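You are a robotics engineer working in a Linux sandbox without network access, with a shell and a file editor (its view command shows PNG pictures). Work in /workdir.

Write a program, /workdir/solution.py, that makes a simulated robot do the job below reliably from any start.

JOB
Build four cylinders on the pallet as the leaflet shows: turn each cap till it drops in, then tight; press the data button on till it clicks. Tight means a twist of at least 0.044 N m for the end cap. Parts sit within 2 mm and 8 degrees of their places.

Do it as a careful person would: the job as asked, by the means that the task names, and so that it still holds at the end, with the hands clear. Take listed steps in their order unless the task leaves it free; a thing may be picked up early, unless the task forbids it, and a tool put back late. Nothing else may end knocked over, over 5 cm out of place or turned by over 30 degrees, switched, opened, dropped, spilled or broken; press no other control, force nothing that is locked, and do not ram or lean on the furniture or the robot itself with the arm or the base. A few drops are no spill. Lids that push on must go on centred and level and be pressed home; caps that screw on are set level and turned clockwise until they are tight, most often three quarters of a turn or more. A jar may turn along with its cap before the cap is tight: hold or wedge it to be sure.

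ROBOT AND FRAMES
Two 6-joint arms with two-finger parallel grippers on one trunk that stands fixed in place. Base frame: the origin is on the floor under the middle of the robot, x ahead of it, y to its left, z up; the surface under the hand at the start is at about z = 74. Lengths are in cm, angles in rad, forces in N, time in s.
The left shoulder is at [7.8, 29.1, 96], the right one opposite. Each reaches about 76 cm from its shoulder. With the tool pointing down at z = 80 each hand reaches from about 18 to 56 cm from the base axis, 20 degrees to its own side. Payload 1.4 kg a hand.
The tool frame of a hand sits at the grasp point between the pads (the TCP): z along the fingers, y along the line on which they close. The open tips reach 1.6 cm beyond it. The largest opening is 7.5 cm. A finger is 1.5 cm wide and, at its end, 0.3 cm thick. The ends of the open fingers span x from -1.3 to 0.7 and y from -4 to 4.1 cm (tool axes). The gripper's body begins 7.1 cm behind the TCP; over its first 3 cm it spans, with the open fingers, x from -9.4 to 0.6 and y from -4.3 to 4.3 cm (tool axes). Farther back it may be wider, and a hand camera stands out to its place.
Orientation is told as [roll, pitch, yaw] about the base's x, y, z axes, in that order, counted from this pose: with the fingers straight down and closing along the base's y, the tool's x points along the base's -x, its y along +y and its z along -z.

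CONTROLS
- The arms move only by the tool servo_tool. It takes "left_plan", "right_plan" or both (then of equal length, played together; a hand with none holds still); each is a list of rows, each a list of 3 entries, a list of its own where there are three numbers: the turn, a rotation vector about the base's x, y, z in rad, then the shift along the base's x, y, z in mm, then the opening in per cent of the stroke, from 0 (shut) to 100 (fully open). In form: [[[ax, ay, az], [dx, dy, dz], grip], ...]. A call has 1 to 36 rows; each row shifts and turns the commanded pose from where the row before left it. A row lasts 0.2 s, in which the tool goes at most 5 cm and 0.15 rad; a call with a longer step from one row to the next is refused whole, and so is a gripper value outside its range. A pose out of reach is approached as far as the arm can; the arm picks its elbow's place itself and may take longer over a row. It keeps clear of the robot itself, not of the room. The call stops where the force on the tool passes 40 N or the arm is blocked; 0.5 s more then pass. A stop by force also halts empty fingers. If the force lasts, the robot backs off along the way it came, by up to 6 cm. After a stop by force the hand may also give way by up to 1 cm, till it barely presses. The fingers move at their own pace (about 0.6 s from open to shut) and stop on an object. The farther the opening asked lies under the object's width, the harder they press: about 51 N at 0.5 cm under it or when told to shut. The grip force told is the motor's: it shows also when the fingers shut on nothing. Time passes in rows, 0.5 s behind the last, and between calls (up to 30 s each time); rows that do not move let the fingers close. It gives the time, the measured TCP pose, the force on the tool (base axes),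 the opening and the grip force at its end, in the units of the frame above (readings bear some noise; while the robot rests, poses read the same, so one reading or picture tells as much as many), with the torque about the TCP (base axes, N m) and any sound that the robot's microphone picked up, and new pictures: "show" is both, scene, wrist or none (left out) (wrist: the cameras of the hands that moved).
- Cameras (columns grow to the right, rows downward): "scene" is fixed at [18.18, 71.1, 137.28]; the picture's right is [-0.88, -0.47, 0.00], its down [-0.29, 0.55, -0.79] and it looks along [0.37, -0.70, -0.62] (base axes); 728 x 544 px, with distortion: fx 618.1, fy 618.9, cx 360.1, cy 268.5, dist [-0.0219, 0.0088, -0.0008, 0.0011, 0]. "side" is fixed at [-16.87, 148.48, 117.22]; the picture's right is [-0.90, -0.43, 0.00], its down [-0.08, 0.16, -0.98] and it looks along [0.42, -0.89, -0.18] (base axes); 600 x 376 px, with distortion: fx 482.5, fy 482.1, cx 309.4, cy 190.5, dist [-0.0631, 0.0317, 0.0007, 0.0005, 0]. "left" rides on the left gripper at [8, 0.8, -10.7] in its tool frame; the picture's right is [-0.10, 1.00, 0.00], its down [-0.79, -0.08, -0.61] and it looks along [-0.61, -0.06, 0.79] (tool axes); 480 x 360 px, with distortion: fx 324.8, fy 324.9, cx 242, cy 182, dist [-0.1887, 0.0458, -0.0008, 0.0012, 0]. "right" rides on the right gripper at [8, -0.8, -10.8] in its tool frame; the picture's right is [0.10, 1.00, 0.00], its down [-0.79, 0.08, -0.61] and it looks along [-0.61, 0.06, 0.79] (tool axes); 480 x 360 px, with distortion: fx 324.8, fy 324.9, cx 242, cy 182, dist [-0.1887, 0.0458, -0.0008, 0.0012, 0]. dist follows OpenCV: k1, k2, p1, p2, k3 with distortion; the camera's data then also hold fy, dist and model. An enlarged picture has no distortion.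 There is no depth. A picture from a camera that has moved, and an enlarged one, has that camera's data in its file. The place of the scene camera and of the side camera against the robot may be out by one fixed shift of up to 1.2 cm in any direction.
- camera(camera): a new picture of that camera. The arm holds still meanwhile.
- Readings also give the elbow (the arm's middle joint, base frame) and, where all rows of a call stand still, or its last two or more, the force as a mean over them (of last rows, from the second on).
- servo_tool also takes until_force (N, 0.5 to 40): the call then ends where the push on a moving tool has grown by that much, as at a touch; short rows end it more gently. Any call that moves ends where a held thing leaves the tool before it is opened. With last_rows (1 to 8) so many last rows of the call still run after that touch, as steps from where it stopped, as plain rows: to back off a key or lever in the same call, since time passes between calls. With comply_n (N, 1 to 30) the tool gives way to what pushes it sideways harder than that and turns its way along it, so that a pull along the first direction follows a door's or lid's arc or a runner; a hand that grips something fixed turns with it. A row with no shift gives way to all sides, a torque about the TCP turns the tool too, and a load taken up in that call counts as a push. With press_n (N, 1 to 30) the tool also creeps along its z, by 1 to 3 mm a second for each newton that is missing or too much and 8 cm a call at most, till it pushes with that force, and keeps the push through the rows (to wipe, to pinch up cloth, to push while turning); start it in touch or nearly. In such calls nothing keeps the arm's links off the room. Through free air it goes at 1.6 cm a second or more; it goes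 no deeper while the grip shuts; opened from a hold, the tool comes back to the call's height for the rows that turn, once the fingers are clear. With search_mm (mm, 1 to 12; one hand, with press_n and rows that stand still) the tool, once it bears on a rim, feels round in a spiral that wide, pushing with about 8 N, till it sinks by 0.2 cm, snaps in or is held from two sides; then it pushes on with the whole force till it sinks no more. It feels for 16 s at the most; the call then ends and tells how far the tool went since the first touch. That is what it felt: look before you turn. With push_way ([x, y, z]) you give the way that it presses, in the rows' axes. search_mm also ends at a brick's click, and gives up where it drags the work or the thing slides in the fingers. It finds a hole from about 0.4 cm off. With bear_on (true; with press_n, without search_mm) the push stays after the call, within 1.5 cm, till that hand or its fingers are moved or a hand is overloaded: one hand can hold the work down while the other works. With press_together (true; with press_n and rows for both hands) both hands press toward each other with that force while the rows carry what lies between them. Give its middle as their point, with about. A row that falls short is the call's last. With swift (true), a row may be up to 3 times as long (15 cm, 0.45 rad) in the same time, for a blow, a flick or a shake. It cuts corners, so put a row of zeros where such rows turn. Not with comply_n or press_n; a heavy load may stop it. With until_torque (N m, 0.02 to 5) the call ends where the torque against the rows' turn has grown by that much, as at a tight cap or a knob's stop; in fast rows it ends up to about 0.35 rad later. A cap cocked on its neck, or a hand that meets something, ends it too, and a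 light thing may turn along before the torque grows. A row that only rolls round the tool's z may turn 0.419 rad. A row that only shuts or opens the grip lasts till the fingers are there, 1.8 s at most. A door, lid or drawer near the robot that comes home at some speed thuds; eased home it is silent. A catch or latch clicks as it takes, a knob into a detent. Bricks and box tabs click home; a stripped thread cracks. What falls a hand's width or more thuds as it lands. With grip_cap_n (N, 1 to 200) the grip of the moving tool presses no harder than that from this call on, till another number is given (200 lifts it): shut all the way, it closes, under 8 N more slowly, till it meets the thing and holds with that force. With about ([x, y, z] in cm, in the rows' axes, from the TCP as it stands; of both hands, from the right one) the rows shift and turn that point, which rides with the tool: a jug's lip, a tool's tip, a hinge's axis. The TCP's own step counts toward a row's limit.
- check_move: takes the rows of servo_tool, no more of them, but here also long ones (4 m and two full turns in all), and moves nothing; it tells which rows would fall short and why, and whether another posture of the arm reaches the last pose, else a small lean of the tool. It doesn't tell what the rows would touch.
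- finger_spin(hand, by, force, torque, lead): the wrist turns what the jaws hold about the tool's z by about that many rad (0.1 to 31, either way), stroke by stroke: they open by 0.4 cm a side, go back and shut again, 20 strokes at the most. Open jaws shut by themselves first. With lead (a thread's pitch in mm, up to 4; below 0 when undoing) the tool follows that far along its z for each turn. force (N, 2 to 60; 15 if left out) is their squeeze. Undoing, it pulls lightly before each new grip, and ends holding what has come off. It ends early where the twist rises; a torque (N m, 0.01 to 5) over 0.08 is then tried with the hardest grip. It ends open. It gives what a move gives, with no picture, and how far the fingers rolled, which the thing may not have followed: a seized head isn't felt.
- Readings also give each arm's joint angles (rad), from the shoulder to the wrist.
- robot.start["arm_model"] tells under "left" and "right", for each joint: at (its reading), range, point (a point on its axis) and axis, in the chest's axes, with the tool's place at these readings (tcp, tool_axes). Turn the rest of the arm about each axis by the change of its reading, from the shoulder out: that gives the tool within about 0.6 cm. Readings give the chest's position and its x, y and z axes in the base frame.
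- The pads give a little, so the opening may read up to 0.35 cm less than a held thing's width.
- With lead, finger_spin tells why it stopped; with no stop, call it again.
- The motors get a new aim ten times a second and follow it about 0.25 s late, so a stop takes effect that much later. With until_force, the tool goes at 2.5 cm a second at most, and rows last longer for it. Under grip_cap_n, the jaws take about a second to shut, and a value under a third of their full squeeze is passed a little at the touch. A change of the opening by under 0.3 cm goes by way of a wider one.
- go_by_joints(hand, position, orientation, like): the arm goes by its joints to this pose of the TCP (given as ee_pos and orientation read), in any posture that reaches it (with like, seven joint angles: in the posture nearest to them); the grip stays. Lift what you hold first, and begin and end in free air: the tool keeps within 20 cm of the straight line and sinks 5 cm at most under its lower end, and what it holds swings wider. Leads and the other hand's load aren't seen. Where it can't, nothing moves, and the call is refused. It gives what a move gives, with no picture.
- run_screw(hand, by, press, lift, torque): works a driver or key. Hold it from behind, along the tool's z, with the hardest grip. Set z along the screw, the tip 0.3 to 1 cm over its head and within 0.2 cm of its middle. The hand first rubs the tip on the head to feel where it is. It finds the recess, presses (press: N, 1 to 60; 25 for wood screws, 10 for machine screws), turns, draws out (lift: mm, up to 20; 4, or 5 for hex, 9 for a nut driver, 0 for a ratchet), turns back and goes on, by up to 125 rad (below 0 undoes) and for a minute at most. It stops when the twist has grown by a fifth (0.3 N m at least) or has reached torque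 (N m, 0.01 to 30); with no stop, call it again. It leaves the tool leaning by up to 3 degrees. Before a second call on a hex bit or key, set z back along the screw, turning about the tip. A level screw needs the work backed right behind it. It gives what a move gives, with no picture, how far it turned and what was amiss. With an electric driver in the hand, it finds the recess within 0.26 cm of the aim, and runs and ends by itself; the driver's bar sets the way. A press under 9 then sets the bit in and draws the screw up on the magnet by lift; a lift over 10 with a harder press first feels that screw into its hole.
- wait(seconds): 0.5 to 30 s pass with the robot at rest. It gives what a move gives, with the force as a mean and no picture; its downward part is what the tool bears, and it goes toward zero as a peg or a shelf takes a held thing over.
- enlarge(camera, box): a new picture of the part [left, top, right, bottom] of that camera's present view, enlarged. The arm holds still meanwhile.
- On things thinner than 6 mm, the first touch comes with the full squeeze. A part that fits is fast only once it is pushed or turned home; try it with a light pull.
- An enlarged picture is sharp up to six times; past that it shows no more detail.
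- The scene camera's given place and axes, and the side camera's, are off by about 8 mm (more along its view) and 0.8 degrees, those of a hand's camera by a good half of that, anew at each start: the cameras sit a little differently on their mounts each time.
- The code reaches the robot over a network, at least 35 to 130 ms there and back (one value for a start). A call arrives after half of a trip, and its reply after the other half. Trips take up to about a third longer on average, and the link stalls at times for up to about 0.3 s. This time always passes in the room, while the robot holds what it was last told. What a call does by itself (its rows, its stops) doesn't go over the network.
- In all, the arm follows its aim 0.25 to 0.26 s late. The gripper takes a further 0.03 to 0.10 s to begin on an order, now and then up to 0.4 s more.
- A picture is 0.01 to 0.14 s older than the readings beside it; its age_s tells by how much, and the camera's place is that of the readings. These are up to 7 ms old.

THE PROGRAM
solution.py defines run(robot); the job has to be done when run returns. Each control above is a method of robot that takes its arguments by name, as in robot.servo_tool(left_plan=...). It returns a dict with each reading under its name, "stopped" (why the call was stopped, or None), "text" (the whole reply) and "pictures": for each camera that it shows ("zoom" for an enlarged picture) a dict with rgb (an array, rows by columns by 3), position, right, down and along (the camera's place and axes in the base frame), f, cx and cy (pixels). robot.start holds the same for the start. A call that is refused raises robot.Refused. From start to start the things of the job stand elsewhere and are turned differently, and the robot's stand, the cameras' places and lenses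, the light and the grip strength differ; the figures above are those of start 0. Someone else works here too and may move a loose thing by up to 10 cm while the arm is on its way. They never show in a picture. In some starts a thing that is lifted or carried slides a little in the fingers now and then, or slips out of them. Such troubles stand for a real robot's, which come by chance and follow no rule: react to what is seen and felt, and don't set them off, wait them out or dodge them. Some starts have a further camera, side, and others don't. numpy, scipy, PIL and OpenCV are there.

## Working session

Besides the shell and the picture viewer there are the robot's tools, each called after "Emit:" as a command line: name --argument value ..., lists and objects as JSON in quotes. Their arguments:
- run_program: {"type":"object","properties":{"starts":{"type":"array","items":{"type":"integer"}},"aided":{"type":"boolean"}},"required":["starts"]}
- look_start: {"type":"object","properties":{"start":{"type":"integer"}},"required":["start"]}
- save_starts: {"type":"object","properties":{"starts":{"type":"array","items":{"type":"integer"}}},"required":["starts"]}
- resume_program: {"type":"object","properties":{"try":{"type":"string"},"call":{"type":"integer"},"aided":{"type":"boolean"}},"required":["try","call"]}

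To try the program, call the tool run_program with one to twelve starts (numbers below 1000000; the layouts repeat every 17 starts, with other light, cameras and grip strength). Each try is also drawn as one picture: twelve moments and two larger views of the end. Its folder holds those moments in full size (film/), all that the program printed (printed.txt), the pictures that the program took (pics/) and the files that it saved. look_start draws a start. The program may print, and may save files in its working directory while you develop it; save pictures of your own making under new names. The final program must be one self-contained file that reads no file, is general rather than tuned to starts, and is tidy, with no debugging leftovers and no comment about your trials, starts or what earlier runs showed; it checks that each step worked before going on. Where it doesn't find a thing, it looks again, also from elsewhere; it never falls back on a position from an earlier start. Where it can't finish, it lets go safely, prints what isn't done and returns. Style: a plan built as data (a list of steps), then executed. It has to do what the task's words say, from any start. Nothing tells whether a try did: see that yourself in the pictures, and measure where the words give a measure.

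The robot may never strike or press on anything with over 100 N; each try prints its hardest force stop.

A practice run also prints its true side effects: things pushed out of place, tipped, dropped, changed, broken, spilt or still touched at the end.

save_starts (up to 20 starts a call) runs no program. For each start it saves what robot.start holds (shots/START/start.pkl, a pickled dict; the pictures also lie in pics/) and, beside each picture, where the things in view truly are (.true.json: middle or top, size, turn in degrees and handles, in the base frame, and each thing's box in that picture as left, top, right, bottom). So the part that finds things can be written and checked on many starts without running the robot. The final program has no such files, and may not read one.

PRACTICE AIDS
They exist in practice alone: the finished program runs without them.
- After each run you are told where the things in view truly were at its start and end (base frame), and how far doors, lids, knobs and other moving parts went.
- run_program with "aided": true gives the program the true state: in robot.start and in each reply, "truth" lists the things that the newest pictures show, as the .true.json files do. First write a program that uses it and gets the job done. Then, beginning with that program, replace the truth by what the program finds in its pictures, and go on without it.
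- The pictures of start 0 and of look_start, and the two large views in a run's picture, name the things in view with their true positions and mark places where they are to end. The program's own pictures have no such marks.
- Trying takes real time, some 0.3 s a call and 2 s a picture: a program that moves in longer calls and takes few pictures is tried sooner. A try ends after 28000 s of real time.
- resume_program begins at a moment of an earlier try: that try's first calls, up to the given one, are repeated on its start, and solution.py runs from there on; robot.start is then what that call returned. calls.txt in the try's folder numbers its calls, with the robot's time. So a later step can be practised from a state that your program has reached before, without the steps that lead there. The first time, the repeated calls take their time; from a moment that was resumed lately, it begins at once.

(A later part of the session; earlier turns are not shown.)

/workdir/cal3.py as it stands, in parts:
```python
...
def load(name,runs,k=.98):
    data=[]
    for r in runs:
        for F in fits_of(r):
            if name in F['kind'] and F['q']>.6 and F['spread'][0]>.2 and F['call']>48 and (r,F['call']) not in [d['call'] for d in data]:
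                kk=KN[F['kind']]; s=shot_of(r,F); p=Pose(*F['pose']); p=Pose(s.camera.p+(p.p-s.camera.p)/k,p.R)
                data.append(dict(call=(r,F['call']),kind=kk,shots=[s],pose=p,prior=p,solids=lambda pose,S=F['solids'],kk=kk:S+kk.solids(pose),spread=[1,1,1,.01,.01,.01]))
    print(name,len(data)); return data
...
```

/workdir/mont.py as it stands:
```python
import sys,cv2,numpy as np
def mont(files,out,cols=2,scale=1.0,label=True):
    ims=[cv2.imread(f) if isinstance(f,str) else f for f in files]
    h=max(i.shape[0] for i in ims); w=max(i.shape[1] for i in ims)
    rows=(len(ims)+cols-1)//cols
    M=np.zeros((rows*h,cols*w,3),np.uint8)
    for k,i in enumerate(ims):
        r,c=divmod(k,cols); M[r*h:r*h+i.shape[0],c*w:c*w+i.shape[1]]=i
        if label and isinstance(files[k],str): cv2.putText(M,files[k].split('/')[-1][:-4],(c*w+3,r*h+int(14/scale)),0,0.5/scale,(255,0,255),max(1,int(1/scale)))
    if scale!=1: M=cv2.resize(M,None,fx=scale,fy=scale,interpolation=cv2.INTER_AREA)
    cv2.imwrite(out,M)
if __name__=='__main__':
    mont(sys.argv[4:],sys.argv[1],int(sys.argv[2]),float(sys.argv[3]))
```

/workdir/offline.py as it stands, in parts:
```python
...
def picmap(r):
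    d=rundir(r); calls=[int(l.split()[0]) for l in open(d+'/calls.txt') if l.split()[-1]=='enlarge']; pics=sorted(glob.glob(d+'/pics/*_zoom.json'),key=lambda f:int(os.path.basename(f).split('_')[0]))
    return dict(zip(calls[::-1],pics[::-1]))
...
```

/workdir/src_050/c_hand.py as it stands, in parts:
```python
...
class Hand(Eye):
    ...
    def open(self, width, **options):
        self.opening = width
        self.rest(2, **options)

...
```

Emit:
run_program --starts '[124,125,126,127,128,129,130,131,132,133,134,135]' --aided false

```text
start 124: the program ran to its end; ended at 1440 s after 1300 calls; force stops 0; side effects: none; picture: runs/050_start124/film.png
truly, at the start (base frame, cm): workpiece pallet middle [38.3, -8.9, 76.4], turned 0.0 degrees; wide-bore barrel middle [39.9, 7.8, 75.2], turned -160.0 degrees; large piston middle [20.5, -17.5, 75.1], turned -20.0 degrees; coil spring middle [46.7, 3.7, 74.8], turned 42.0 degrees; narrow-bore barrel middle [53.6, 9.8, 75.2], turned -147.0 degrees; small piston middle [30.5, 7.6, 75.1], turned -8.0 degrees; coil spring middle [38.9, -41.7, 74.8], turned 119.0 degrees; wide-bore barrel middle [20.7, -11.0, 75.2], turned 87.0 degrees; large piston middle [30.3, 13.0, 75.1], turned -146.0 degrees; coil spring middle [45.9, -21.5, 74.8], turned -101.0 degrees; narrow-bore barrel middle [50.4, -6.8, 75.2], turned 159.0 degrees; small piston middle [23.5, 10.9, 75.1], turned 93.0 degrees; coil spring middle [30.3, -33.9, 74.8], turned -22.0 degrees; end cap middle [40.8, -27.4, 74.4], turned -167.0 degrees; end cap middle [43.9, -36.0, 74.4], turned 108.0 degrees; end cap middle [51.5, -18.2, 74.4], turned 54.0 degrees
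truly, at the end (base frame, cm): workpiece pallet middle [38.3, -8.9, 76.4], turned -1.0 degrees; wide-bore barrel middle [41.8, -3.4, 78.7], turned 175.0 degrees; large piston middle [35.1, -14.5, 78.8], turned -55.0 degrees; coil spring middle [41.6, -3.4, 79.0], turned -11.0 degrees; narrow-bore barrel middle [35.1, -3.4, 78.7], turned 164.0 degrees; small piston middle [35.1, -3.3, 78.8], turned -40.0 degrees; coil spring middle [35.1, -14.5, 79.0], turned 155.0 degrees; wide-bore barrel middle [35.0, -14.5, 78.7], turned 67.0 degrees; large piston middle [41.7, -3.5, 78.8], turned 179.0 degrees; coil spring middle [35.1, -3.3, 79.0], turned -67.0 degrees; narrow-bore barrel middle [41.6, -14.5, 78.7], turned 168.0 degrees; small piston middle [41.6, -14.6, 78.8], turned 38.0 degrees; coil spring middle [41.7, -14.6, 79.0], turned -12.0 degrees; end cap middle [35.1, -3.4, 80.0], turned 167.0 degrees; end cap middle [35.0, -14.5, 80.0], turned -169.0 degrees; end cap middle [41.8, -3.4, 80.0], turned 46.0 degrees
large piston at pocket 2: the large piston is not where it was seen

start 125: the program ran to its end; ended at 1188 s after 982 calls; force stops 0; side effects: none; picture: runs/050_start125/film.png
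truly, at the start (base frame, cm): workpiece pallet middle [42.9, -1.1, 76.4], turned -177.0 degrees; wide-bore barrel middle [29.9, 6.3, 75.2], turned 125.0 degrees; large piston middle [49.7, 24.1, 75.1], turned 159.0 degrees; coil spring middle [58.4, -2.9, 74.8], turned -20.0 degrees; narrow-bore barrel middle [54.6, -8.4, 75.2], turned -178.0 degrees; small piston middle [60.0, -9.2, 75.1], turned 94.0 degrees; coil spring middle [24.0, -12.7, 74.8], turned -72.0 degrees; wide-bore barrel middle [40.9, 20.5, 75.2], turned -52.0 degrees; large piston middle [59.0, 22.9, 75.1], turned -37.0 degrees; coil spring middle [34.2, -27.7, 74.8], turned 108.0 degrees; narrow-bore barrel middle [46.9, -24.3, 75.2], turned -18.0 degrees; small piston middle [51.2, 19.3, 75.1], turned 86.0 degrees; coil spring middle [50.4, -13.7, 74.8], turned 49.0 degrees; end cap middle [54.6, -23.6, 74.4], turned -80.0 degrees; end cap middle [29.0, -30.1, 74.4], turned 111.0 degrees; end cap middle [63.3, -23.0, 74.4], turned -2.0 degrees
truly, at the end (base frame, cm): workpiece pallet middle [42.8, -1.1, 76.4], turned -177.0 degrees; wide-bore barrel middle [39.8, -6.7, 78.7], turned 91.0 degrees; large piston middle [45.9, 4.6, 78.8], turned 105.0 degrees; coil spring middle [46.0, 4.5, 79.0], turned -25.0 degrees; narrow-bore barrel middle [46.4, -6.4, 78.7], turned 177.0 degrees; small piston middle [46.5, -6.4, 78.8], turned 90.0 degrees; coil spring middle [39.3, 4.3, 79.0], turned -58.0 degrees; wide-bore barrel middle [46.0, 4.6, 78.7], turned -88.0 degrees; large piston middle [39.8, -6.7, 78.8], turned -97.0 degrees; coil spring middle [46.4, -6.4, 79.0], turned 123.0 degrees; narrow-bore barrel middle [39.3, 4.4, 78.7], turned 12.0 degrees; small piston middle [39.3, 4.3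, 78.8], turned 35.0 degrees; coil spring middle [39.6, -6.8, 79.0], turned 58.0 degrees; end cap middle [39.3, 4.4, 80.0], turned -104.0 degrees; end cap middle [39.8, -6.7, 80.0], turned 102.0 degrees; end cap middle [46.0, 4.6, 80.0], turned 14.0 degrees

start 126: the program ran to its end; ended at 1096 s after 947 calls; force stops 0; side effects: none; picture: runs/050_start126/film.png
truly, at the start (base frame, cm): workpiece pallet middle [44.4, 13.4, 76.4], turned 173.0 degrees; wide-bore barrel middle [29.4, 18.8, 75.2], turned 148.0 degrees; large piston middle [49.2, 39.4, 75.1], turned 54.0 degrees; coil spring middle [38.3, -19.9, 74.8], turned 38.0 degrees; narrow-bore barrel middle [20.8, 15.0, 75.2], turned 49.0 degrees; small piston middle [25.1, 30.2, 75.1], turned -83.0 degrees; coil spring middle [36.3, -15.0, 74.8], turned -1.0 degrees; wide-bore barrel middle [47.3, 28.3, 75.2], turned 64.0 degrees; large piston middle [28.5, 13.5, 75.1], turned -178.0 degrees; coil spring middle [43.2, -3.8, 74.8], turned -101.0 degrees; narrow-bore barrel middle [26.3, 36.6, 75.2], turned 137.0 degrees; small piston middle [29.0, 3.8, 75.1], turned -91.0 degrees; coil spring middle [40.1, -14.5, 74.8], turned -110.0 degrees; end cap middle [24.9, -1.4, 74.4], turned 22.0 degrees; end cap middle [23.3, -13.4, 74.4], turned 86.0 degrees; end cap middle [20.2, 7.9, 74.4], turned -117.0 degrees
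truly, at the end (base frame, cm): workpiece pallet middle [44.4, 13.4, 76.4], turned 172.0 degrees; wide-bore barrel middle [40.4, 8.3, 78.7], turned 158.0 degrees; large piston middle [40.4, 8.3, 78.8], turned 9.0 degrees; coil spring middle [40.2, 8.3, 79.0], turned 15.0 degrees; narrow-bore barrel middle [41.9, 19.3, 78.7], turned 60.0 degrees; small piston middle [47.0, 7.5, 78.8], turned -65.0 degrees; coil spring middle [41.8, 19.3, 79.0], turned 67.0 degrees; wide-bore barrel middle [48.5, 18.5, 78.7], turned 37.0 degrees; large piston middle [48.5, 18.5, 78.8], turned -169.0 degrees; coil spring middle [47.0, 7.5, 79.0], turned -101.0 degrees; narrow-bore barrel middle [47.0, 7.4, 78.7], turned 26.0 degrees; small piston middle [41.9, 19.3, 78.8], turned -64.0 degrees; coil spring middle [48.5, 18.4, 79.0], turned -101.0 degrees; end cap middle [48.5, 18.5, 80.0], turned 54.0 degrees; end cap middle [40.4, 8.3, 80.0], turned 141.0 degrees; end cap middle [41.9, 19.3, 80.0], turned 173.0 degrees
spring at pocket 4: the spring is not where it was seen

start 127: the program ran to its end; ended at 1488 s after 1209 calls; force stops 0; side effects: none; picture: runs/050_start127/film.png
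truly, at the start (base frame, cm): workpiece pallet middle [38.8, -2.5, 76.4], turned 180.0 degrees; wide-bore barrel middle [52.1, 2.4, 75.2], turned 167.0 degrees; large piston middle [22.3, 15.6, 75.1], turned 166.0 degrees; coil spring middle [40.7, -24.0, 74.8], turned -121.0 degrees; narrow-bore barrel middle [50.2, 13.0, 75.2], turned -164.0 degrees; small piston middle [32.8, 23.5, 75.1], turned 50.0 degrees; coil spring middle [21.9, -21.1, 74.8], turned 165.0 degrees; wide-bore barrel middle [36.8, -17.6, 75.2], turned 87.0 degrees; large piston middle [22.5, 2.4, 75.1], turned 87.0 degrees; coil spring middle [36.7, -22.9, 74.8], turned 78.0 degrees; narrow-bore barrel middle [51.5, -7.6, 75.2], turned -66.0 degrees; small piston middle [35.2, 16.3, 75.1], turned 149.0 degrees; coil spring middle [53.3, -13.0, 74.8], turned -95.0 degrees; end cap middle [24.3, -14.3, 74.4], turned 105.0 degrees; end cap middle [47.7, -17.9, 74.4], turned 67.0 degrees; end cap middle [34.4, 11.0, 74.4], turned 110.0 degrees
truly, at the end (base frame, cm): workpiece pallet middle [38.8, -2.5, 76.4], turned 179.0 degrees; wide-bore barrel middle [42.3, 3.0, 78.7], turned 122.0 degrees; large piston middle [42.4, 3.0, 78.8], turned 148.0 degrees; coil spring middle [35.7, -7.9, 79.0], turned -106.0 degrees; narrow-bore barrel middle [35.6, 3.0, 78.7], turned 155.0 degrees; small piston middle [35.6, 3.0, 78.8], turned 16.0 degrees; coil spring middle [35.6, 3.0, 79.0], turned -171.0 degrees; wide-bore barrel middle [35.5, -7.9, 78.7], turned 80.0 degrees; large piston middle [35.5, -7.9, 78.8], turned 112.0 degrees; narrow-bore barrel middle [42.2, -8.0, 78.7], turned -114.0 degrees; small piston middle [42.2, -7.9, 78.8], turned 113.0 degrees; coil spring middle [42.3, 3.2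, 79.0], turned -71.0 degrees; end cap middle [42.3, 3.0, 80.0], turned 124.0 degrees; end cap middle [42.2, -8.0, 80.0], turned 24.0 degrees; end cap middle [35.5, -7.9, 80.0], turned 82.0 degrees; end cap middle [35.6, 3.0, 80.0], turned -87.0 degrees

start 128: the program ran to its end; ended at 1122 s after 951 calls; force stops 0; side effects: none; picture: runs/050_start128/film.png
truly, at the start (base frame, cm): workpiece pallet middle [34.6, 1.5, 76.4], turned 2.0 degrees; wide-bore barrel middle [37.9, 26.3, 75.2], turned 56.0 degrees; large piston middle [28.4, 19.0, 75.1], turned 149.0 degrees; coil spring middle [23.4, -20.6, 74.8], turned -116.0 degrees; narrow-bore barrel middle [35.4, 18.0, 75.2], turned 169.0 degrees; small piston middle [43.8, 10.6, 75.1], turned 83.0 degrees; coil spring middle [49.7, -5.7, 74.8], turned -9.0 degrees; wide-bore barrel middle [55.1, 24.2, 75.2], turned 78.0 degrees; large piston middle [54.8, 7.8, 75.1], turned -77.0 degrees; coil spring middle [40.3, -27.1, 74.8], turned -78.0 degrees; narrow-bore barrel middle [44.4, 19.5, 75.2], turned 81.0 degrees; small piston middle [23.5, 17.3, 75.1], turned 146.0 degrees; coil spring middle [48.0, -25.3, 74.8], turned 140.0 degrees; end cap middle [38.9, -32.9, 74.4], turned 28.0 degrees; end cap middle [28.7, -13.6, 74.4], turned 57.0 degrees; end cap middle [40.9, -17.8, 74.4], turned -72.0 degrees
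truly, at the end (base frame, cm): workpiece pallet middle [34.7, 1.4, 76.4], turned 2.0 degrees; wide-bore barrel middle [31.5, -4.2, 78.7], turned 41.0 degrees; large piston middle [31.5, -4.2, 78.8], turned 123.0 degrees; coil spring middle [31.2, 6.8, 79.0], turned -94.0 degrees; narrow-bore barrel middle [38.3, -4.0, 78.7], turned 141.0 degrees; small piston middle [31.3, 6.8, 78.8], turned 119.0 degrees; coil spring middle [38.3, -4.0, 79.0], turned 26.0 degrees; wide-bore barrel middle [37.9, 7.1, 78.7], turned 19.0 degrees; large piston middle [37.9, 7.0, 78.8], turned -114.0 degrees; coil spring middle [38.0, 7.1, 79.0], turned -43.0 degrees; narrow-bore barrel middle [31.2, 6.8, 78.7], turned 33.0 degrees; small piston middle [38.3, -4.0, 78.8], turned 109.0 degrees; coil spring middle [31.7, -4.1, 79.0], turned 165.0 degrees; end cap middle [31.5, -4.2, 80.0], turned 60.0 degrees; end cap middle [31.2, 6.8, 80.0], turned 44.0 degrees; end cap middle [38.3, -4.0, 80.0], turned -100.0 degrees

start 129: the program ran to its end; ended at 1321 s after 1153 calls; force stops 1, the hardest at 40 N; side effects: none; picture: runs/050_start129/film.png
truly, at the start (base frame, cm): workpiece pallet middle [38.5, -1.0, 76.4], turned -171.0 degrees; wide-bore barrel middle [27.2, 20.6, 75.2], turned 83.0 degrees; large piston middle [26.9, 3.5, 75.1], turned -82.0 degrees; coil spring middle [33.3, 21.9, 74.8], turned -148.0 degrees; narrow-bore barrel middle [55.7, 32.5, 75.2], turned -136.0 degrees; small piston middle [27.4, 27.2, 75.1], turned -106.0 degrees; coil spring middle [38.9, -20.7, 74.8], turned 157.0 degrees; wide-bore barrel middle [38.5, 23.5, 75.2], turned 92.0 degrees; large piston middle [59.6, 24.6, 75.1], turned 85.0 degrees; coil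 spring middle [22.0, -3.1, 74.8], turned -136.0 degrees; narrow-bore barrel middle [46.0, 20.1, 75.2], turned 87.0 degrees; small piston middle [29.3, 37.6, 75.1], turned 67.0 degrees; coil spring middle [18.9, 1.0, 74.8], turned 156.0 degrees; end cap middle [43.4, -33.2, 74.4], turned 91.0 degrees; end cap middle [51.7, -21.4, 74.4], turned -100.0 degrees; end cap middle [49.9, 2.9, 74.4], turned -15.0 degrees
truly, at the end (base frame, cm): workpiece pallet middle [38.4, -1.2, 76.4], turned -171.0 degrees; wide-bore barrel middle [36.1, -7.1, 78.7], turned 45.0 degrees; large piston middle [36.1, -7.2, 78.8], turned -113.0 degrees; coil spring middle [40.9, 4.8, 79.0], turned -177.0 degrees; narrow-bore barrel middle [42.7, -6.1, 78.7], turned 173.0 degrees; small piston middle [34.3, 3.8, 78.8], turned -145.0 degrees; coil spring middle [42.7, -6.1, 79.0], turned 172.0 degrees; wide-bore barrel middle [40.9, 4.8, 78.7], turned 58.0 degrees; large piston middle [40.9, 4.9, 78.8], turned 46.0 degrees; coil spring middle [34.4, 3.8, 79.0], turned -178.0 degrees; narrow-bore barrel middle [34.3, 3.8, 78.7], turned 41.0 degrees; small piston middle [42.7, -6.1, 78.8], turned -42.0 degrees; coil spring middle [35.9, -7.1, 79.0], turned 129.0 degrees; end cap middle [34.3, 3.8, 80.0], turned 148.0 degrees; end cap middle [42.7, -6.1, 80.0], turned -71.0 degrees; end cap middle [40.9, 4.8, 80.0], turned -45.0 degrees
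small piston at pocket 4: the small piston would not go in
end cap at pocket 4: the right arm was stopped: stopped in row 2 (right hand): the force on the tool passed its limit at 40 N (the readings are from after the stop); the commanded pose is now the measured one

start 130: the program ran to its end; ended at 1230 s after 1113 calls; force stops 0; side effects: none; picture: runs/050_start130/film.png
truly, at the start (base frame, cm): workpiece pallet middle [46.2, 12.3, 76.4], turned 167.0 degrees; wide-bore barrel middle [47.4, 28.9, 75.2], turned 33.0 degrees; large piston middle [41.3, 30.1, 75.1], turned -80.0 degrees; coil spring middle [34.2, 19.6, 74.8], turned 91.0 degrees; narrow-bore barrel middle [41.4, 36.4, 75.2], turned -11.0 degrees; small piston middle [33.8, 7.6, 75.1], turned 125.0 degrees; coil spring middle [25.9, -4.1, 74.8], turned -161.0 degrees; wide-bore barrel middle [34.2, 2.6, 75.2], turned -102.0 degrees; large piston middle [32.7, 24.9, 75.1], turned -27.0 degrees; coil spring middle [24.9, -16.4, 74.8], turned -96.0 degrees; narrow-bore barrel middle [56.2, 26.6, 75.2], turned 155.0 degrees; small piston middle [55.2, 32.3, 75.1], turned 49.0 degrees; coil spring middle [28.4, 3.0, 74.8], turned 48.0 degrees; end cap middle [28.8, -9.7, 74.4], turned 147.0 degrees; end cap middle [36.1, -11.4, 74.4], turned -54.0 degrees; end cap middle [41.0, -20.1, 74.4], turned -22.0 degrees
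truly, at the end (base frame, cm): workpiece pallet middle [46.2, 12.3, 76.4], turned 167.0 degrees; wide-bore barrel middle [50.8, 16.9, 78.7], turned 0.0 degrees; large piston middle [50.8, 16.8, 78.8], turned -113.0 degrees; coil spring middle [41.8, 7.5, 79.0], turned 69.0 degrees; narrow-bore barrel middle [44.2, 18.4, 78.7], turned 24.0 degrees; small piston middle [44.2, 18.4, 78.8], turned 136.0 degrees; coil spring middle [50.8, 16.8, 79.0], turned -139.0 degrees; wide-bore barrel middle [41.8, 7.6, 78.7], turned -97.0 degrees; large piston middle [41.8, 7.6, 78.8], turned -57.0 degrees; coil spring middle [48.3, 6.1, 79.0], turned -69.0 degrees; narrow-bore barrel middle [48.3, 6.1, 78.7], turned 121.0 degrees; small piston middle [48.2, 6.1, 78.8], turned 9.0 degrees; coil spring middle [44.2, 18.4, 79.0], turned 71.0 degrees; end cap middle [44.2, 18.4, 80.0], turned 150.0 degrees; end cap middle [50.8, 16.9, 80.0], turned -125.0 degrees; end cap middle [48.3, 6.1, 80.0], turned -122.0 degrees

start 131: the program ran to its end; ended at 1537 s after 1366 calls; force stops 0; side effects: none; picture: runs/050_start131/film.png
truly, at the start (base frame, cm): workpiece pallet middle [50.2, -3.4, 76.4], turned -178.0 degrees; wide-bore barrel middle [38.6, 23.9, 75.2], turned -89.0 degrees; large piston middle [47.1, -16.8, 75.1], turned -82.0 degrees; coil spring middle [28.5, 0.5, 74.8], turned -55.0 degrees; narrow-bore barrel middle [47.7, 17.2, 75.2], turned -97.0 degrees; small piston middle [63.0, -7.9, 75.1], turned -105.0 degrees; coil spring middle [63.6, -16.0, 74.8], turned 170.0 degrees; wide-bore barrel middle [61.1, 6.4, 75.2], turned 162.0 degrees; large piston middle [50.2, 23.0, 75.1], turned -22.0 degrees; coil spring middle [28.5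, -32.1, 74.8], turned -169.0 degrees; narrow-bore barrel middle [59.1, 18.5, 75.2], turned 178.0 degrees; small piston middle [42.4, 9.9, 75.1], turned -109.0 degrees; coil spring middle [35.1, -19.6, 74.8], turned 12.0 degrees; end cap middle [58.3, -17.8, 74.4], turned -155.0 degrees; end cap middle [52.6, -25.0, 74.4], turned 101.0 degrees; end cap middle [34.9, -11.3, 74.4], turned 19.0 degrees
truly, at the end (base frame, cm): workpiece pallet middle [50.3, -3.4, 76.4], turned -178.0 degrees; wide-bore barrel middle [53.6, 2.3, 78.7], turned -155.0 degrees; large piston middle [47.2, -9.0, 78.8], turned -90.0 degrees; coil spring middle [46.9, 2.0, 79.0], turned -41.0 degrees; narrow-bore barrel middle [46.9, 2.0, 78.7], turned -128.0 degrees; small piston middle [53.9, -8.8, 78.8], turned -165.0 degrees; coil spring middle [53.6, 2.1, 79.0], turned -173.0 degrees; wide-bore barrel middle [47.2, -9.0, 78.7], turned 123.0 degrees; large piston middle [53.5, 2.2, 78.8], turned -56.0 degrees; coil spring middle [47.2, -9.0, 79.0], turned 166.0 degrees; narrow-bore barrel middle [53.8, -8.8, 78.7], turned 97.0 degrees; small piston middle [46.9, 2.0, 78.8], turned -120.0 degrees; coil spring middle [53.8, -8.8, 79.0], turned 2.0 degrees; end cap middle [53.8, -8.8, 80.0], turned -145.0 degrees; end cap middle [47.2, -9.0, 80.0], turned 114.0 degrees; end cap middle [46.9, 2.0, 80.0], turned 3.0 degrees
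small piston at pocket 3: the small piston is not where it was seen
small piston at pocket 3: the small piston is not where it was seen
small piston at pocket 3: the small piston is not where it was seen

start 132: the program ran to its end; ended at 1385 s after 1157 calls; force stops 0; side effects: none; picture: runs/050_start132/film.png
truly, at the start (base frame, cm): workpiece pallet middle [52.6, 6.5, 76.4], turned -96.0 degrees; wide-bore barrel middle [33.1, 26.9, 75.2], turned -96.0 degrees; large piston middle [39.4, 13.3, 75.1], turned 176.0 degrees; coil spring middle [31.3, 9.8, 74.8], turned -155.0 degrees; narrow-bore barrel middle [64.0, 23.4, 75.2], turned 106.0 degrees; small piston middle [38.9, 19.4, 75.1], turned 98.0 degrees; coil spring middle [38.3, 9.3, 74.8], turned 18.0 degrees; wide-bore barrel middle [50.7, -8.7, 75.2], turned -14.0 degrees; large piston middle [32.0, 18.4, 75.1], turned 116.0 degrees; coil spring middle [59.6, -16.9, 74.8], turned -31.0 degrees; narrow-bore barrel middle [50.0, 29.8, 75.2], turned 0.0 degrees; small piston middle [45.0, 22.4, 75.1], turned -172.0 degrees; coil spring middle [28.1, -20.9, 74.8], turned 0.0 degrees; end cap middle [43.6, -8.7, 74.4], turned -97.0 degrees; end cap middle [64.8, -16.1, 74.4], turned -96.0 degrees; end cap middle [58.6, -8.2, 74.4], turned 43.0 degrees
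truly, at the end (base frame, cm): workpiece pallet middle [52.6, 6.5, 76.4], turned -96.0 degrees; wide-bore barrel middle [47.5, 10.4, 78.7], turned -145.0 degrees; large piston middle [57.8, 2.7, 78.8], turned 167.0 degrees; coil spring middle [58.6, 9.2, 79.0], turned -153.0 degrees; narrow-bore barrel middle [58.6, 9.2, 78.7], turned 78.0 degrees; small piston middle [58.6, 9.2, 78.8], turned 79.0 degrees; coil spring middle [47.6, 10.3, 79.0], turned -2.0 degrees; wide-bore barrel middle [57.8, 2.7, 78.7], turned -6.0 degrees; large piston middle [47.5, 10.3, 78.8], turned 86.0 degrees; coil spring middle [46.9, 3.8, 79.0], turned 7.0 degrees; narrow-bore barrel middle [46.8, 3.8, 78.7], turned -31.0 degrees; small piston middle [46.8, 3.9, 78.8], turned 162.0 degrees; end cap middle [47.5, 10.4, 80.0], turned -162.0 degrees; end cap middle [57.8, 2.7, 80.0], turned -110.0 degrees; end cap middle [46.8, 3.8, 80.0], turned 87.0 degrees; end cap middle [58.6, 9.2, 80.0], turned -48.0 degrees

start 133: the program ran to its end; ended at 1163 s after 1074 calls; force stops 0; side effects: none; picture: runs/050_start133/film.png
truly, at the start (base frame, cm): workpiece pallet middle [50.4, 21.9, 76.4], turned 178.0 degrees; wide-bore barrel middle [66.1, 9.3, 75.2], turned 46.0 degrees; large piston middle [60.2, 41.2, 75.1], turned -88.0 degrees; coil spring middle [28.3, -0.7, 74.8], turned -99.0 degrees; narrow-bore barrel middle [39.9, 33.0, 75.2], turned -107.0 degrees; small piston middle [38.6, 42.4, 75.1], turned 140.0 degrees; coil spring middle [28.3, -9.1, 74.8], turned -107.0 degrees; wide-bore barrel middle [63.8, 27.5, 75.2], turned -67.0 degrees; large piston middle [60.0, 18.3, 75.1], turned 173.0 degrees; coil spring middle [33.5, -19.6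, 74.8], turned 166.0 degrees; narrow-bore barrel middle [32.3, 31.7, 75.2], turned -21.0 degrees; small piston middle [47.4, 8.8, 75.1], turned -97.0 degrees; coil spring middle [40.2, 3.0, 74.8], turned 164.0 degrees; end cap middle [34.5, -3.0, 74.4], turned -8.0 degrees; end cap middle [54.6, 7.3, 74.4], turned 136.0 degrees; end cap middle [51.3, -4.1, 74.4], turned 19.0 degrees
truly, at the end (base frame, cm): workpiece pallet middle [50.4, 21.8, 76.4], turned 178.0 degrees; wide-bore barrel middle [47.0, 16.3, 78.7], turned 13.0 degrees; large piston middle [54.0, 27.2, 78.8], turned -110.0 degrees; coil spring middle [46.9, 16.2, 79.0], turned -77.0 degrees; narrow-bore barrel middle [53.7, 16.2, 78.7], turned -135.0 degrees; small piston middle [53.6, 16.3, 78.8], turned 112.0 degrees; coil spring middle [47.3, 27.4, 79.0], turned -58.0 degrees; wide-bore barrel middle [54.0, 27.2, 78.7], turned -74.0 degrees; large piston middle [46.9, 16.4, 78.8], turned 152.0 degrees; coil spring middle [53.6, 16.3, 79.0], turned -127.0 degrees; narrow-bore barrel middle [47.3, 27.4, 78.7], turned -32.0 degrees; small piston middle [47.3, 27.4, 78.8], turned -82.0 degrees; coil spring middle [54.2, 27.2, 79.0], turned -168.0 degrees; end cap middle [54.0, 27.2, 80.0], turned 40.0 degrees; end cap middle [47.0, 16.3, 80.0], turned 15.0 degrees; end cap middle [47.3, 27.4, 80.0], turned -16.0 degrees
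small piston at pocket 3: the small piston is not where it was seen

start 134: the program ran to its end; ended at 1439 s after 1279 calls; force stops 0; side effects: none; picture: runs/050_start134/film.png
truly, at the start (base frame, cm): workpiece pallet middle [40.3, 4.2, 76.4], turned -88.0 degrees; wide-bore barrel middle [48.8, 17.6, 75.2], turned 95.0 degrees; large piston middle [38.8, 16.5, 75.1], turned 76.0 degrees; coil spring middle [25.3, -7.9, 74.8], turned 11.0 degrees; narrow-bore barrel middle [33.8, 25.8, 75.2], turned 60.0 degrees; small piston middle [21.3, 21.1, 75.1], turned -11.0 degrees; coil spring middle [21.7, -8.7, 74.8], turned -3.0 degrees; wide-bore barrel middle [26.0, 11.9, 75.2], turned 117.0 degrees; large piston middle [41.0, 33.9, 75.1], turned 158.0 degrees; coil spring middle [46.4, -17.9, 74.8], turned 170.0 degrees; narrow-bore barrel middle [30.5, 34.3, 75.2], turned -83.0 degrees; small piston middle [18.3, 29.8, 75.1], turned -129.0 degrees; coil spring middle [31.3, -8.1, 74.8], turned 73.0 degrees; end cap middle [28.8, -14.7, 74.4], turned 64.0 degrees; end cap middle [22.4, 3.0, 74.4], turned 17.0 degrees; end cap middle [51.1, -7.6, 74.4], turned 89.0 degrees
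truly, at the end (base frame, cm): workpiece pallet middle [40.2, 4.1, 76.4], turned -89.0 degrees; wide-bore barrel middle [45.9, 0.9, 78.7], turned 49.0 degrees; large piston middle [34.7, 7.2, 78.8], turned 40.0 degrees; coil spring middle [34.8, 7.2, 79.0], turned -25.0 degrees; narrow-bore barrel middle [45.7, 7.5, 78.7], turned 30.0 degrees; small piston middle [34.7, 0.6, 78.8], turned -79.0 degrees; coil spring middle [34.8, 0.7, 79.0], turned -18.0 degrees; wide-bore barrel middle [34.7, 7.3, 78.7], turned 114.0 degrees; large piston middle [45.8, 0.9, 78.8], turned 105.0 degrees; coil spring middle [45.7, 1.0, 79.0], turned -165.0 degrees; narrow-bore barrel middle [34.7, 0.7, 78.7], turned -117.0 degrees; small piston middle [45.8, 7.4, 78.8], turned -148.0 degrees; coil spring middle [45.8, 7.4, 79.0], turned 149.0 degrees; end cap middle [45.7, 7.5, 80.0], turned 151.0 degrees; end cap middle [34.7, 7.3, 80.0], turned 12.0 degrees; end cap middle [45.9, 0.9, 80.0], turned -176.0 degrees
small piston at pocket 4: the pallet is not where it was
spring at pocket 3: the spring lies too askew in the fingers

start 135: the program ran to its end; ended at 1226 s after 1069 calls; force stops 0; side effects: none; picture: runs/050_start135/film.png
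truly, at the start (base frame, cm): workpiece pallet middle [48.8, -7.5, 76.4], turned 180.0 degrees; wide-bore barrel middle [62.8, 28.2, 75.2], turned -100.0 degrees; large piston middle [30.3, -1.2, 75.1], turned 15.0 degrees; coil spring middle [47.7, -19.4, 74.8], turned -164.0 degrees; narrow-bore barrel middle [39.6, 19.7, 75.2], turned 177.0 degrees; small piston middle [62.5, -18.6, 75.1], turned 15.0 degrees; coil spring middle [43.0, 5.3, 74.8], turned 27.0 degrees; wide-bore barrel middle [56.9, 17.4, 75.2], turned -136.0 degrees; large piston middle [33.1, 16.7, 75.1], turned 90.0 degrees; coil spring middle [34.6, -15.4, 74.8], turned -142.0 degrees; narrow-bore barrel middle [53.5, 6.4, 75.2], turned 166.0 degrees; small piston middle [29.2, 20.6, 75.1], turned 157.0 degrees; coil spring middle [38.8, -35.5, 74.8], turned -63.0 degrees; end cap middle [53.9, -37.4, 74.4], turned -125.0 degrees; end cap middle [72.0, -31.4, 74.4], turned 46.0 degrees; end cap middle [58.7, -7.2, 74.4], turned 2.0 degrees
truly, at the end (base frame, cm): workpiece pallet middle [48.8, -7.5, 76.4], turned 180.0 degrees; wide-bore barrel middle [45.6, -13.1, 78.7], turned -168.0 degrees; large piston middle [45.6, -13.1, 78.8], turned -22.0 degrees; coil spring middle [52.1, -13.0, 79.0], turned -159.0 degrees; narrow-bore barrel middle [52.2, -13.0, 78.7], turned 135.0 degrees; small piston middle [52.2, -13.1, 78.8], turned 24.0 degrees; coil spring middle [45.6, -1.9, 79.0], turned -15.0 degrees; wide-bore barrel middle [52.2, -1.9, 78.7], turned -160.0 degrees; large piston middle [52.2, -1.9, 78.8], turned 60.0 degrees; coil spring middle [52.3, -1.9, 79.0], turned -143.0 degrees; narrow-bore barrel middle [45.6, -1.9, 78.7], turned -152.0 degrees; small piston middle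 [45.5, -1.9, 78.8], turned 168.0 degrees; coil spring middle [45.7, -13.2, 79.0], turned -75.0 degrees; end cap middle [45.6, -13.1, 80.0], turned -38.0 degrees; end cap middle [52.2, -1.9, 80.0], turned 89.0 degrees; end cap middle [52.2, -13.0, 80.0], turned 6.0 degrees
end cap at pocket 1: the end cap is not where it was seen
```

```bash
cd /workdir; cat ends.py; python3 ends.py 050; cat pv.py sheet.py; grep -n -i -E "force|stop" runs/050_start129/calls.txt | head; head -3 runs/050_start129/calls.txt; ls runs/050_start129
```

```text
import sys,glob,cv2,numpy as np
ims=[]
num=lambda f:int(f.split('/')[-1].split('_')[0])
for d in sorted(glob.glob(f'/workdir/runs/{sys.argv[1]}*'),key=lambda d:int(d.split('start')[1])):
    fs=sorted(glob.glob(d+'/pics/*_zoom.png'),key=num)
    im=cv2.imread(fs[-2])[:230,20:460]; im=cv2.resize(im,(640,335),interpolation=cv2.INTER_CUBIC)
    cv2.putText(im,d.split('start')[1],(3,26),0,0.9,(255,0,255),2); ims.append(im)
while len(ims)%3: ims.append(np.zeros_like(ims[0]))
cv2.imwrite('/workdir/ends.png',np.vstack([np.hstack(ims[i:i+3]) for i in range(0,len(ims),3)]))
import sys
exec(open('offline.py').read())
from mont import mont
ims=[]
for a in sys.argv[1:]:
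    r,c=a.split(':'); pm=picmap(r); c=min(pm,key=lambda k:abs(k-int(c)))
    im=cv2.imread(pm[c][:-4]+'png'); im=cv2.resize(im,(800,600),interpolation=cv2.INTER_CUBIC)
    cv2.putText(im,f'{r}:{c}',(5,25),0,0.8,(255,0,255),2); ims.append(im)
mont(ims,'m.png',2,1.0)
import sys,glob,re,cv2,numpy as np
d=glob.glob(f'/workdir/runs/{sys.argv[1]}*')[0]
fs=sorted(glob.glob(d+'/pics/*_zoom.png'),key=lambda f:int(f.split('/')[-1].split('_')[0]))
num=lambda f:int(f.split('/')[-1].split('_')[0])
a,b=int(sys.argv[2]),int(sys.argv[3]); step=int(sys.argv[4]) if len(sys.argv)>4 else 1
cols=int(sys.argv[5]) if len(sys.argv)>5 else 8
print(len(fs),num(fs[0]),num(fs[-1]))
fs=[f for f in fs if a<=num(f)<=b][::step]
w=1600//cols; h=w*3//4; ims=[]
for f in fs:
    im=cv2.resize(cv2.imread(f),(w,h),interpolation=cv2.INTER_AREA); cv2.putText(im,str(num(f)),(3,16),0,0.55,(255,0,255),2); ims.append(im)
while len(ims)%cols: ims.append(np.zeros_like(ims[0]))
cv2.imwrite('/workdir/m.png',np.vstack([np.hstack(ims[i:i+cols]) for i in range(0,len(ims),cols)])); print(len(fs))
1 3.5 s servo_tool
2 7.5 s servo_tool
3 8.3 s servo_tool
calls.txt
film
film.png
pics
printed.txt
solution.py
```

View /workdir/ends.png

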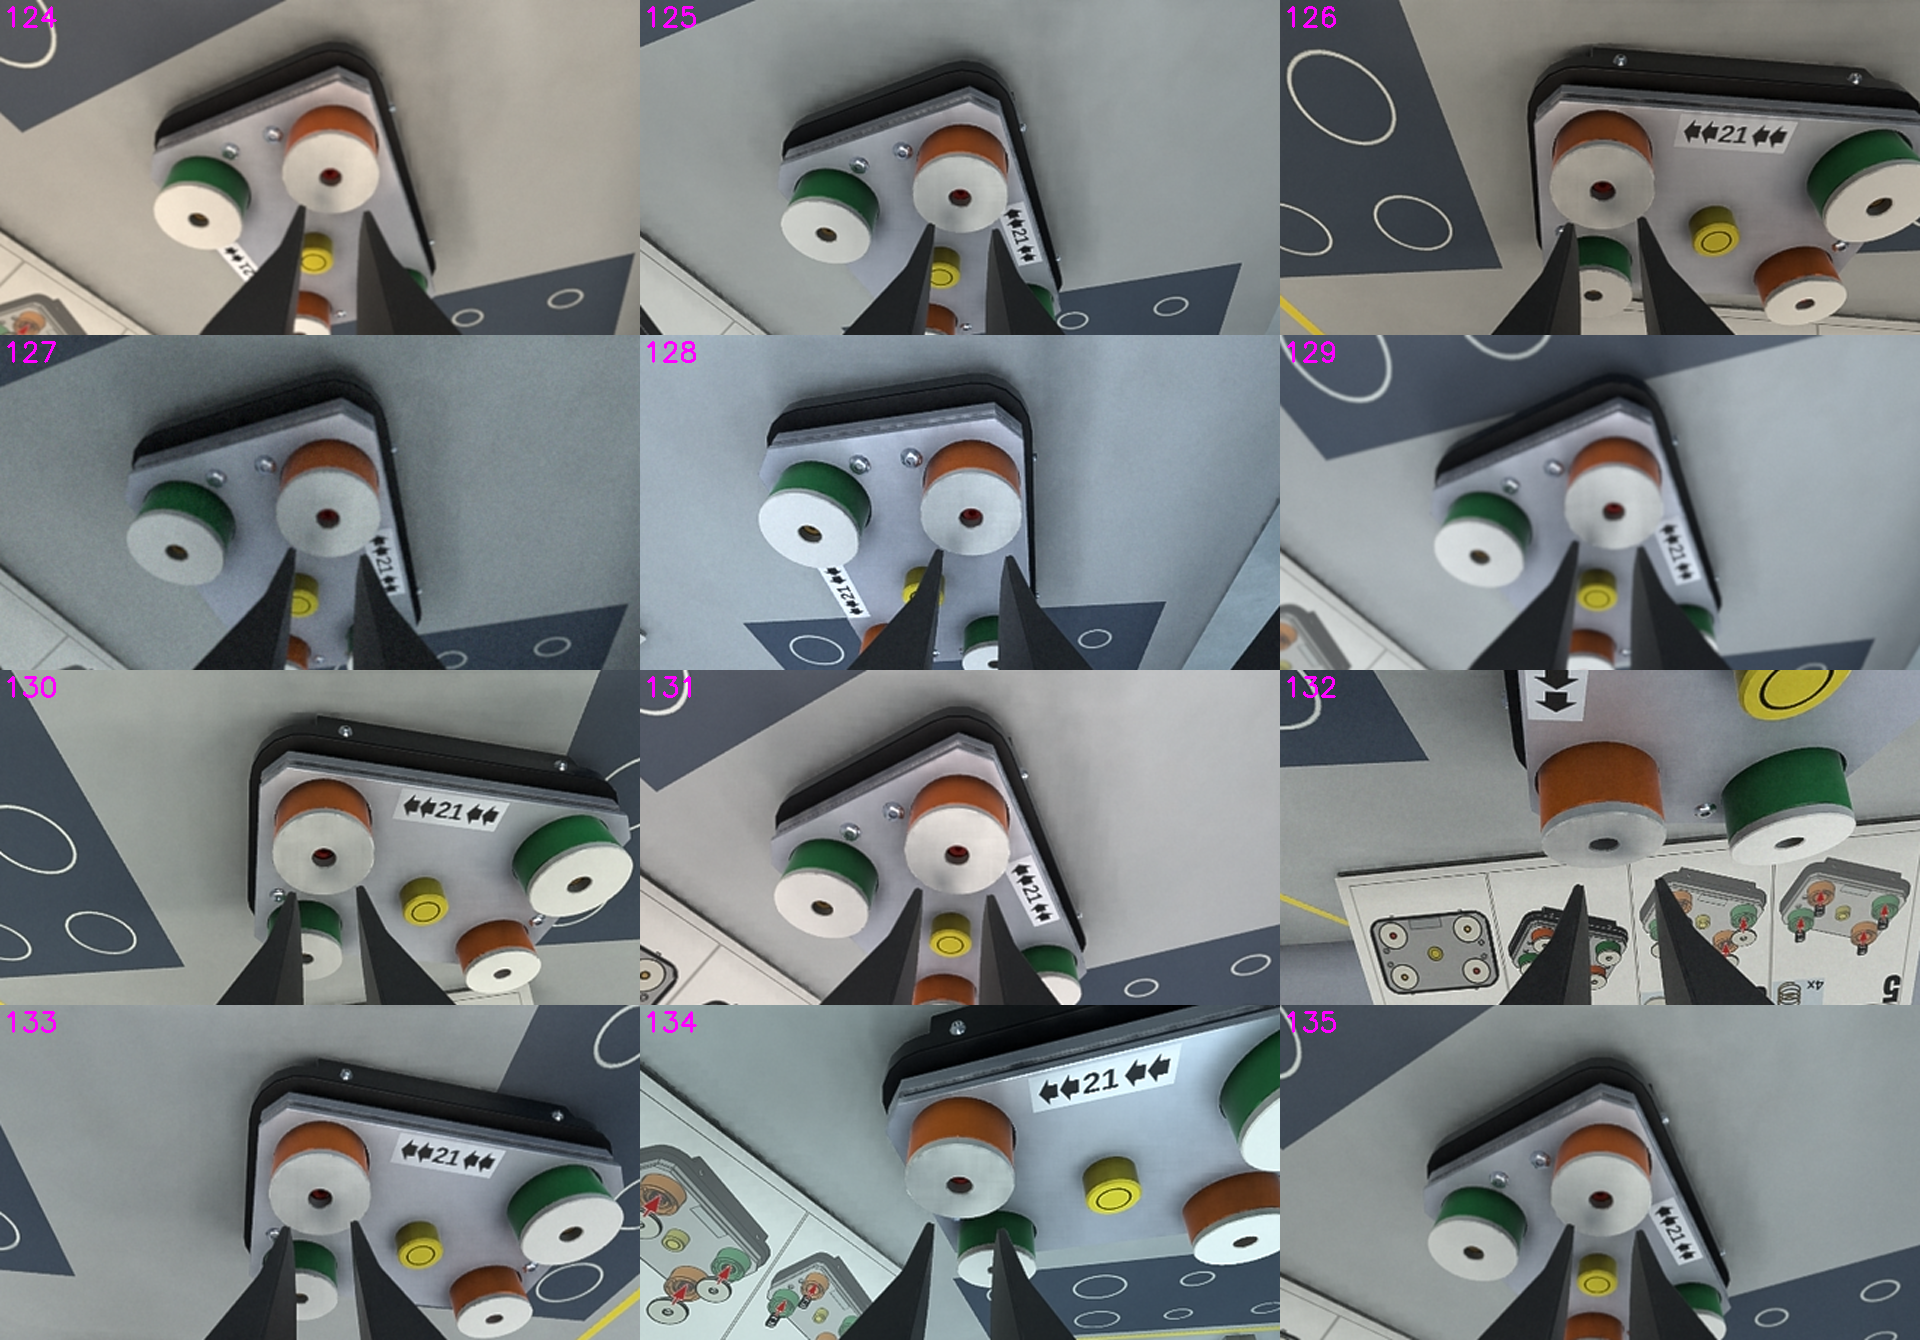

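```bash
cd /workdir && cat > surv.py <<'E'
import sys,glob
for d in sorted(glob.glob(f'runs/{sys.argv[1]}*')):
    L=[l.split() for l in open(d+'/calls.txt')]; n=0; run=0; out=[]
    for i,l in enumerate(L):
        if l[-1]=='enlarge': n+=1; run+=1
        else:
            if run>=6: out.append(f"call{L[i-run][0]}/pic{n-run+1}x{run}")
            run=0
    print(d[5:],' '.join(out))
E
python3 surv.py 050; ls runs/050_start129/pics | head -12; python3 - <<'E'
L=[l.split() for l in open('/workdir/runs/050_start129/calls.txt')]
import itertools
print(' '.join(f"{l[0]}{l[-1][0]}{float(l[1])-float(p[1]):.0f}" for p,l in zip(L[780:],L[781:1060])))
E
```

```text
050_start124 call15/pic5x7 call23/pic12x38 call63/pic50x16 call80/pic66x11 call560/pic343x12 call574/pic355x12 call587/pic367x11
050_start125 call18/pic7x46 call66/pic53x14
050_start126 call18/pic7x24 call44/pic31x21 call66/pic52x14 call493/pic296x12 call508/pic308x14
050_start127 call15/pic5x7 call23/pic12x35 call60/pic47x19 call80/pic66x22 call648/pic397x7
050_start128 call18/pic7x24 call44/pic31x15
050_start129 call18/pic7x26 call46/pic33x35 call82/pic68x17
050_start130 call18/pic7x35 call55/pic42x17
050_start131 call18/pic7x7 call27/pic14x34 call62/pic48x32 call95/pic80x31 call128/pic111x23 call152/pic134x25 call179/pic159x34 call214/pic193x21 call237/pic214x15 call253/pic229x17 call272/pic246x12 call590/pic424x12 call604/pic436x14 call625/pic455x6 call634/pic461x6 call649/pic471x12 call663/pic483x14
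050_start132 call18/pic7x36 call56/pic43x22
050_start133 call15/pic5x7 call23/pic12x31 call56/pic43x21 call305/pic190x12 call319/pic202x17
050_start134 call15/pic5x7 call23/pic12x32 call57/pic44x15 call73/pic59x20 call94/pic79x11 call107/pic90x11 call119/pic101x11 call445/pic294x6 call472/pic307x7 call633/pic396x7
050_start135 call15/pic5x7 call23/pic12x48 call73/pic60x14 call88/pic74x16 call105/pic90x6 call628/pic380x14 call644/pic394x18 call663/pic412x18 call682/pic430x12 call696/pic442x19 call716/pic461x16 call734/pic477x17 call752/pic494x7
000_left.json
000_left.png
000_right.json
000_right.png
000_scene.json
000_scene.png
000_side.json
000_side.png
006_zoom.json
006_zoom.png
008_zoom.json
008_zoom.png
782e0 783s3 784e0 785e0 786s4 787s2 788s2 789s2 790s2 791s3 792e0 793e0 794s8 795e0 796e0 797s5 798s1 799s2 800e0 801e0 802s3 803e0 804e0 805s4 806s1 807s2 808e0 809e0 810s8 811s5 812e0 813s2 814e0 815s1 816s1 817s1 818s3 819s1 820e0 821s5 822e0 823e2 824e0 825s3 826e0 827e0 828s2 829e0 830e0 831s1 832s2 833e0 834e0 835s2 836s1 837e0 838s2 839s1 840s3 841s1 842s1 843s3 844e0 845s2 846s2 847s3 848s1 849s1 850e0 851e0 852s2 853s4 854e0 855e2 856e0 857s3 858e0 859e0 860s3 861s2 862s2 863s2 864s2 865e0 866e0 867s5 868e0 869e0 870s4 871s1 872s2 873e0 874e0 875s10 876e0 877s2 878e0 879s1 880s1 881s1 882s2 883s1 884e0 885s4 886e0 887s1 888s1 889s1 890s2 891s3 892e0 893e0 894s3 895e0 896s1 897s1 898s2 899s1 900e0 901s3 902e0 903s2 904e0 905s1 906s2 907s1 908e0 909s5 910e0 911e1 912e0 913s2 914e0 915e0 916s2 917e0 918e0 919s2 920e0 921e0 922s2 923e0 924e0 925s1 926s2 927e0 928e0 929s1 930s1 931e0 932s1 933s1 934s2 935s3 936s1 937s1 938s3 939e0 940s2 941s1 942s3 943s1 944s1 945e0 946e0 947s2 948s4 949s1 950e0 951e0 952e0 953s3 954e0 955e0 956s3 957s2 958s2 959s2 960s2 961e0 962e0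 963s5 964e0 965e0 966s4 967s1 968s2 969e0 970e0 971s10 972e0 973s2 974e0 975s1 976s1 977s3 978s1 979e0 980s4 981e0 982s2 983s1 984s2 985s1 986e0 987s1 988e0 989s1 990e0 991s1 992s3 993s1 994e0 995s4 996e0 997e0 998e0 999s2 1000e0 1001e0 1002s2 1003e0 1004e0 1005s1 1006s2 1007e0 1008e0 1009s2 1010s1 1011e0 1012s1 1013s2 1014s3 1015s1 1016s1 1017s3 1018e0 1019s4 1020s2 1021s3 1022s1 1023s1 1024e0 1025e0 1026s2 1027s2 1028s1 1029s2 1030s1 1031e0 1032s1 1033s1 1034e0 1035e0 1036s1 1037s1 1038e0 1039s2 1040s3 1041s1 1042s1 1043s3 1044e0 1045s3 1046s1 1047s3 1048s1 1049s1 1050e0 1051e0 1052s4 1053e0 1054s3 1055s2 1056s2 1057s1 1058s4 1059e0 1060e0
```

```bash
cd /workdir && cat > cs.py <<'E'
import sys
exec(open('offline.py').read())
r=sys.argv[1]; a,b=int(sys.argv[2]),int(sys.argv[3]); cols=int(sys.argv[4]) if len(sys.argv)>4 else 6
pm=picmap(r); ims=[]; w=1800//cols; h=w*3//4
for c in sorted(pm):
    if a<=c<=b:
        im=cv2.resize(cv2.imread(pm[c][:-4]+'png'),(w,h),interpolation=cv2.INTER_AREA); p=json.load(open(pm[c]))
        cv2.putText(im,f"{c} {np.round(p['position']).astype(int)}",(3,16),0,0.55,(255,0,255),2); ims.append(im)
while len(ims)%cols: ims.append(np.zeros_like(ims[0]))
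cv2.imwrite('/workdir/m.png',np.vstack([np.hstack(ims[i:i+cols]) for i in range(0,len(ims),cols)]))
E
python3 cs.py 050_start129 872 950 7
```

```text
(no output)
```

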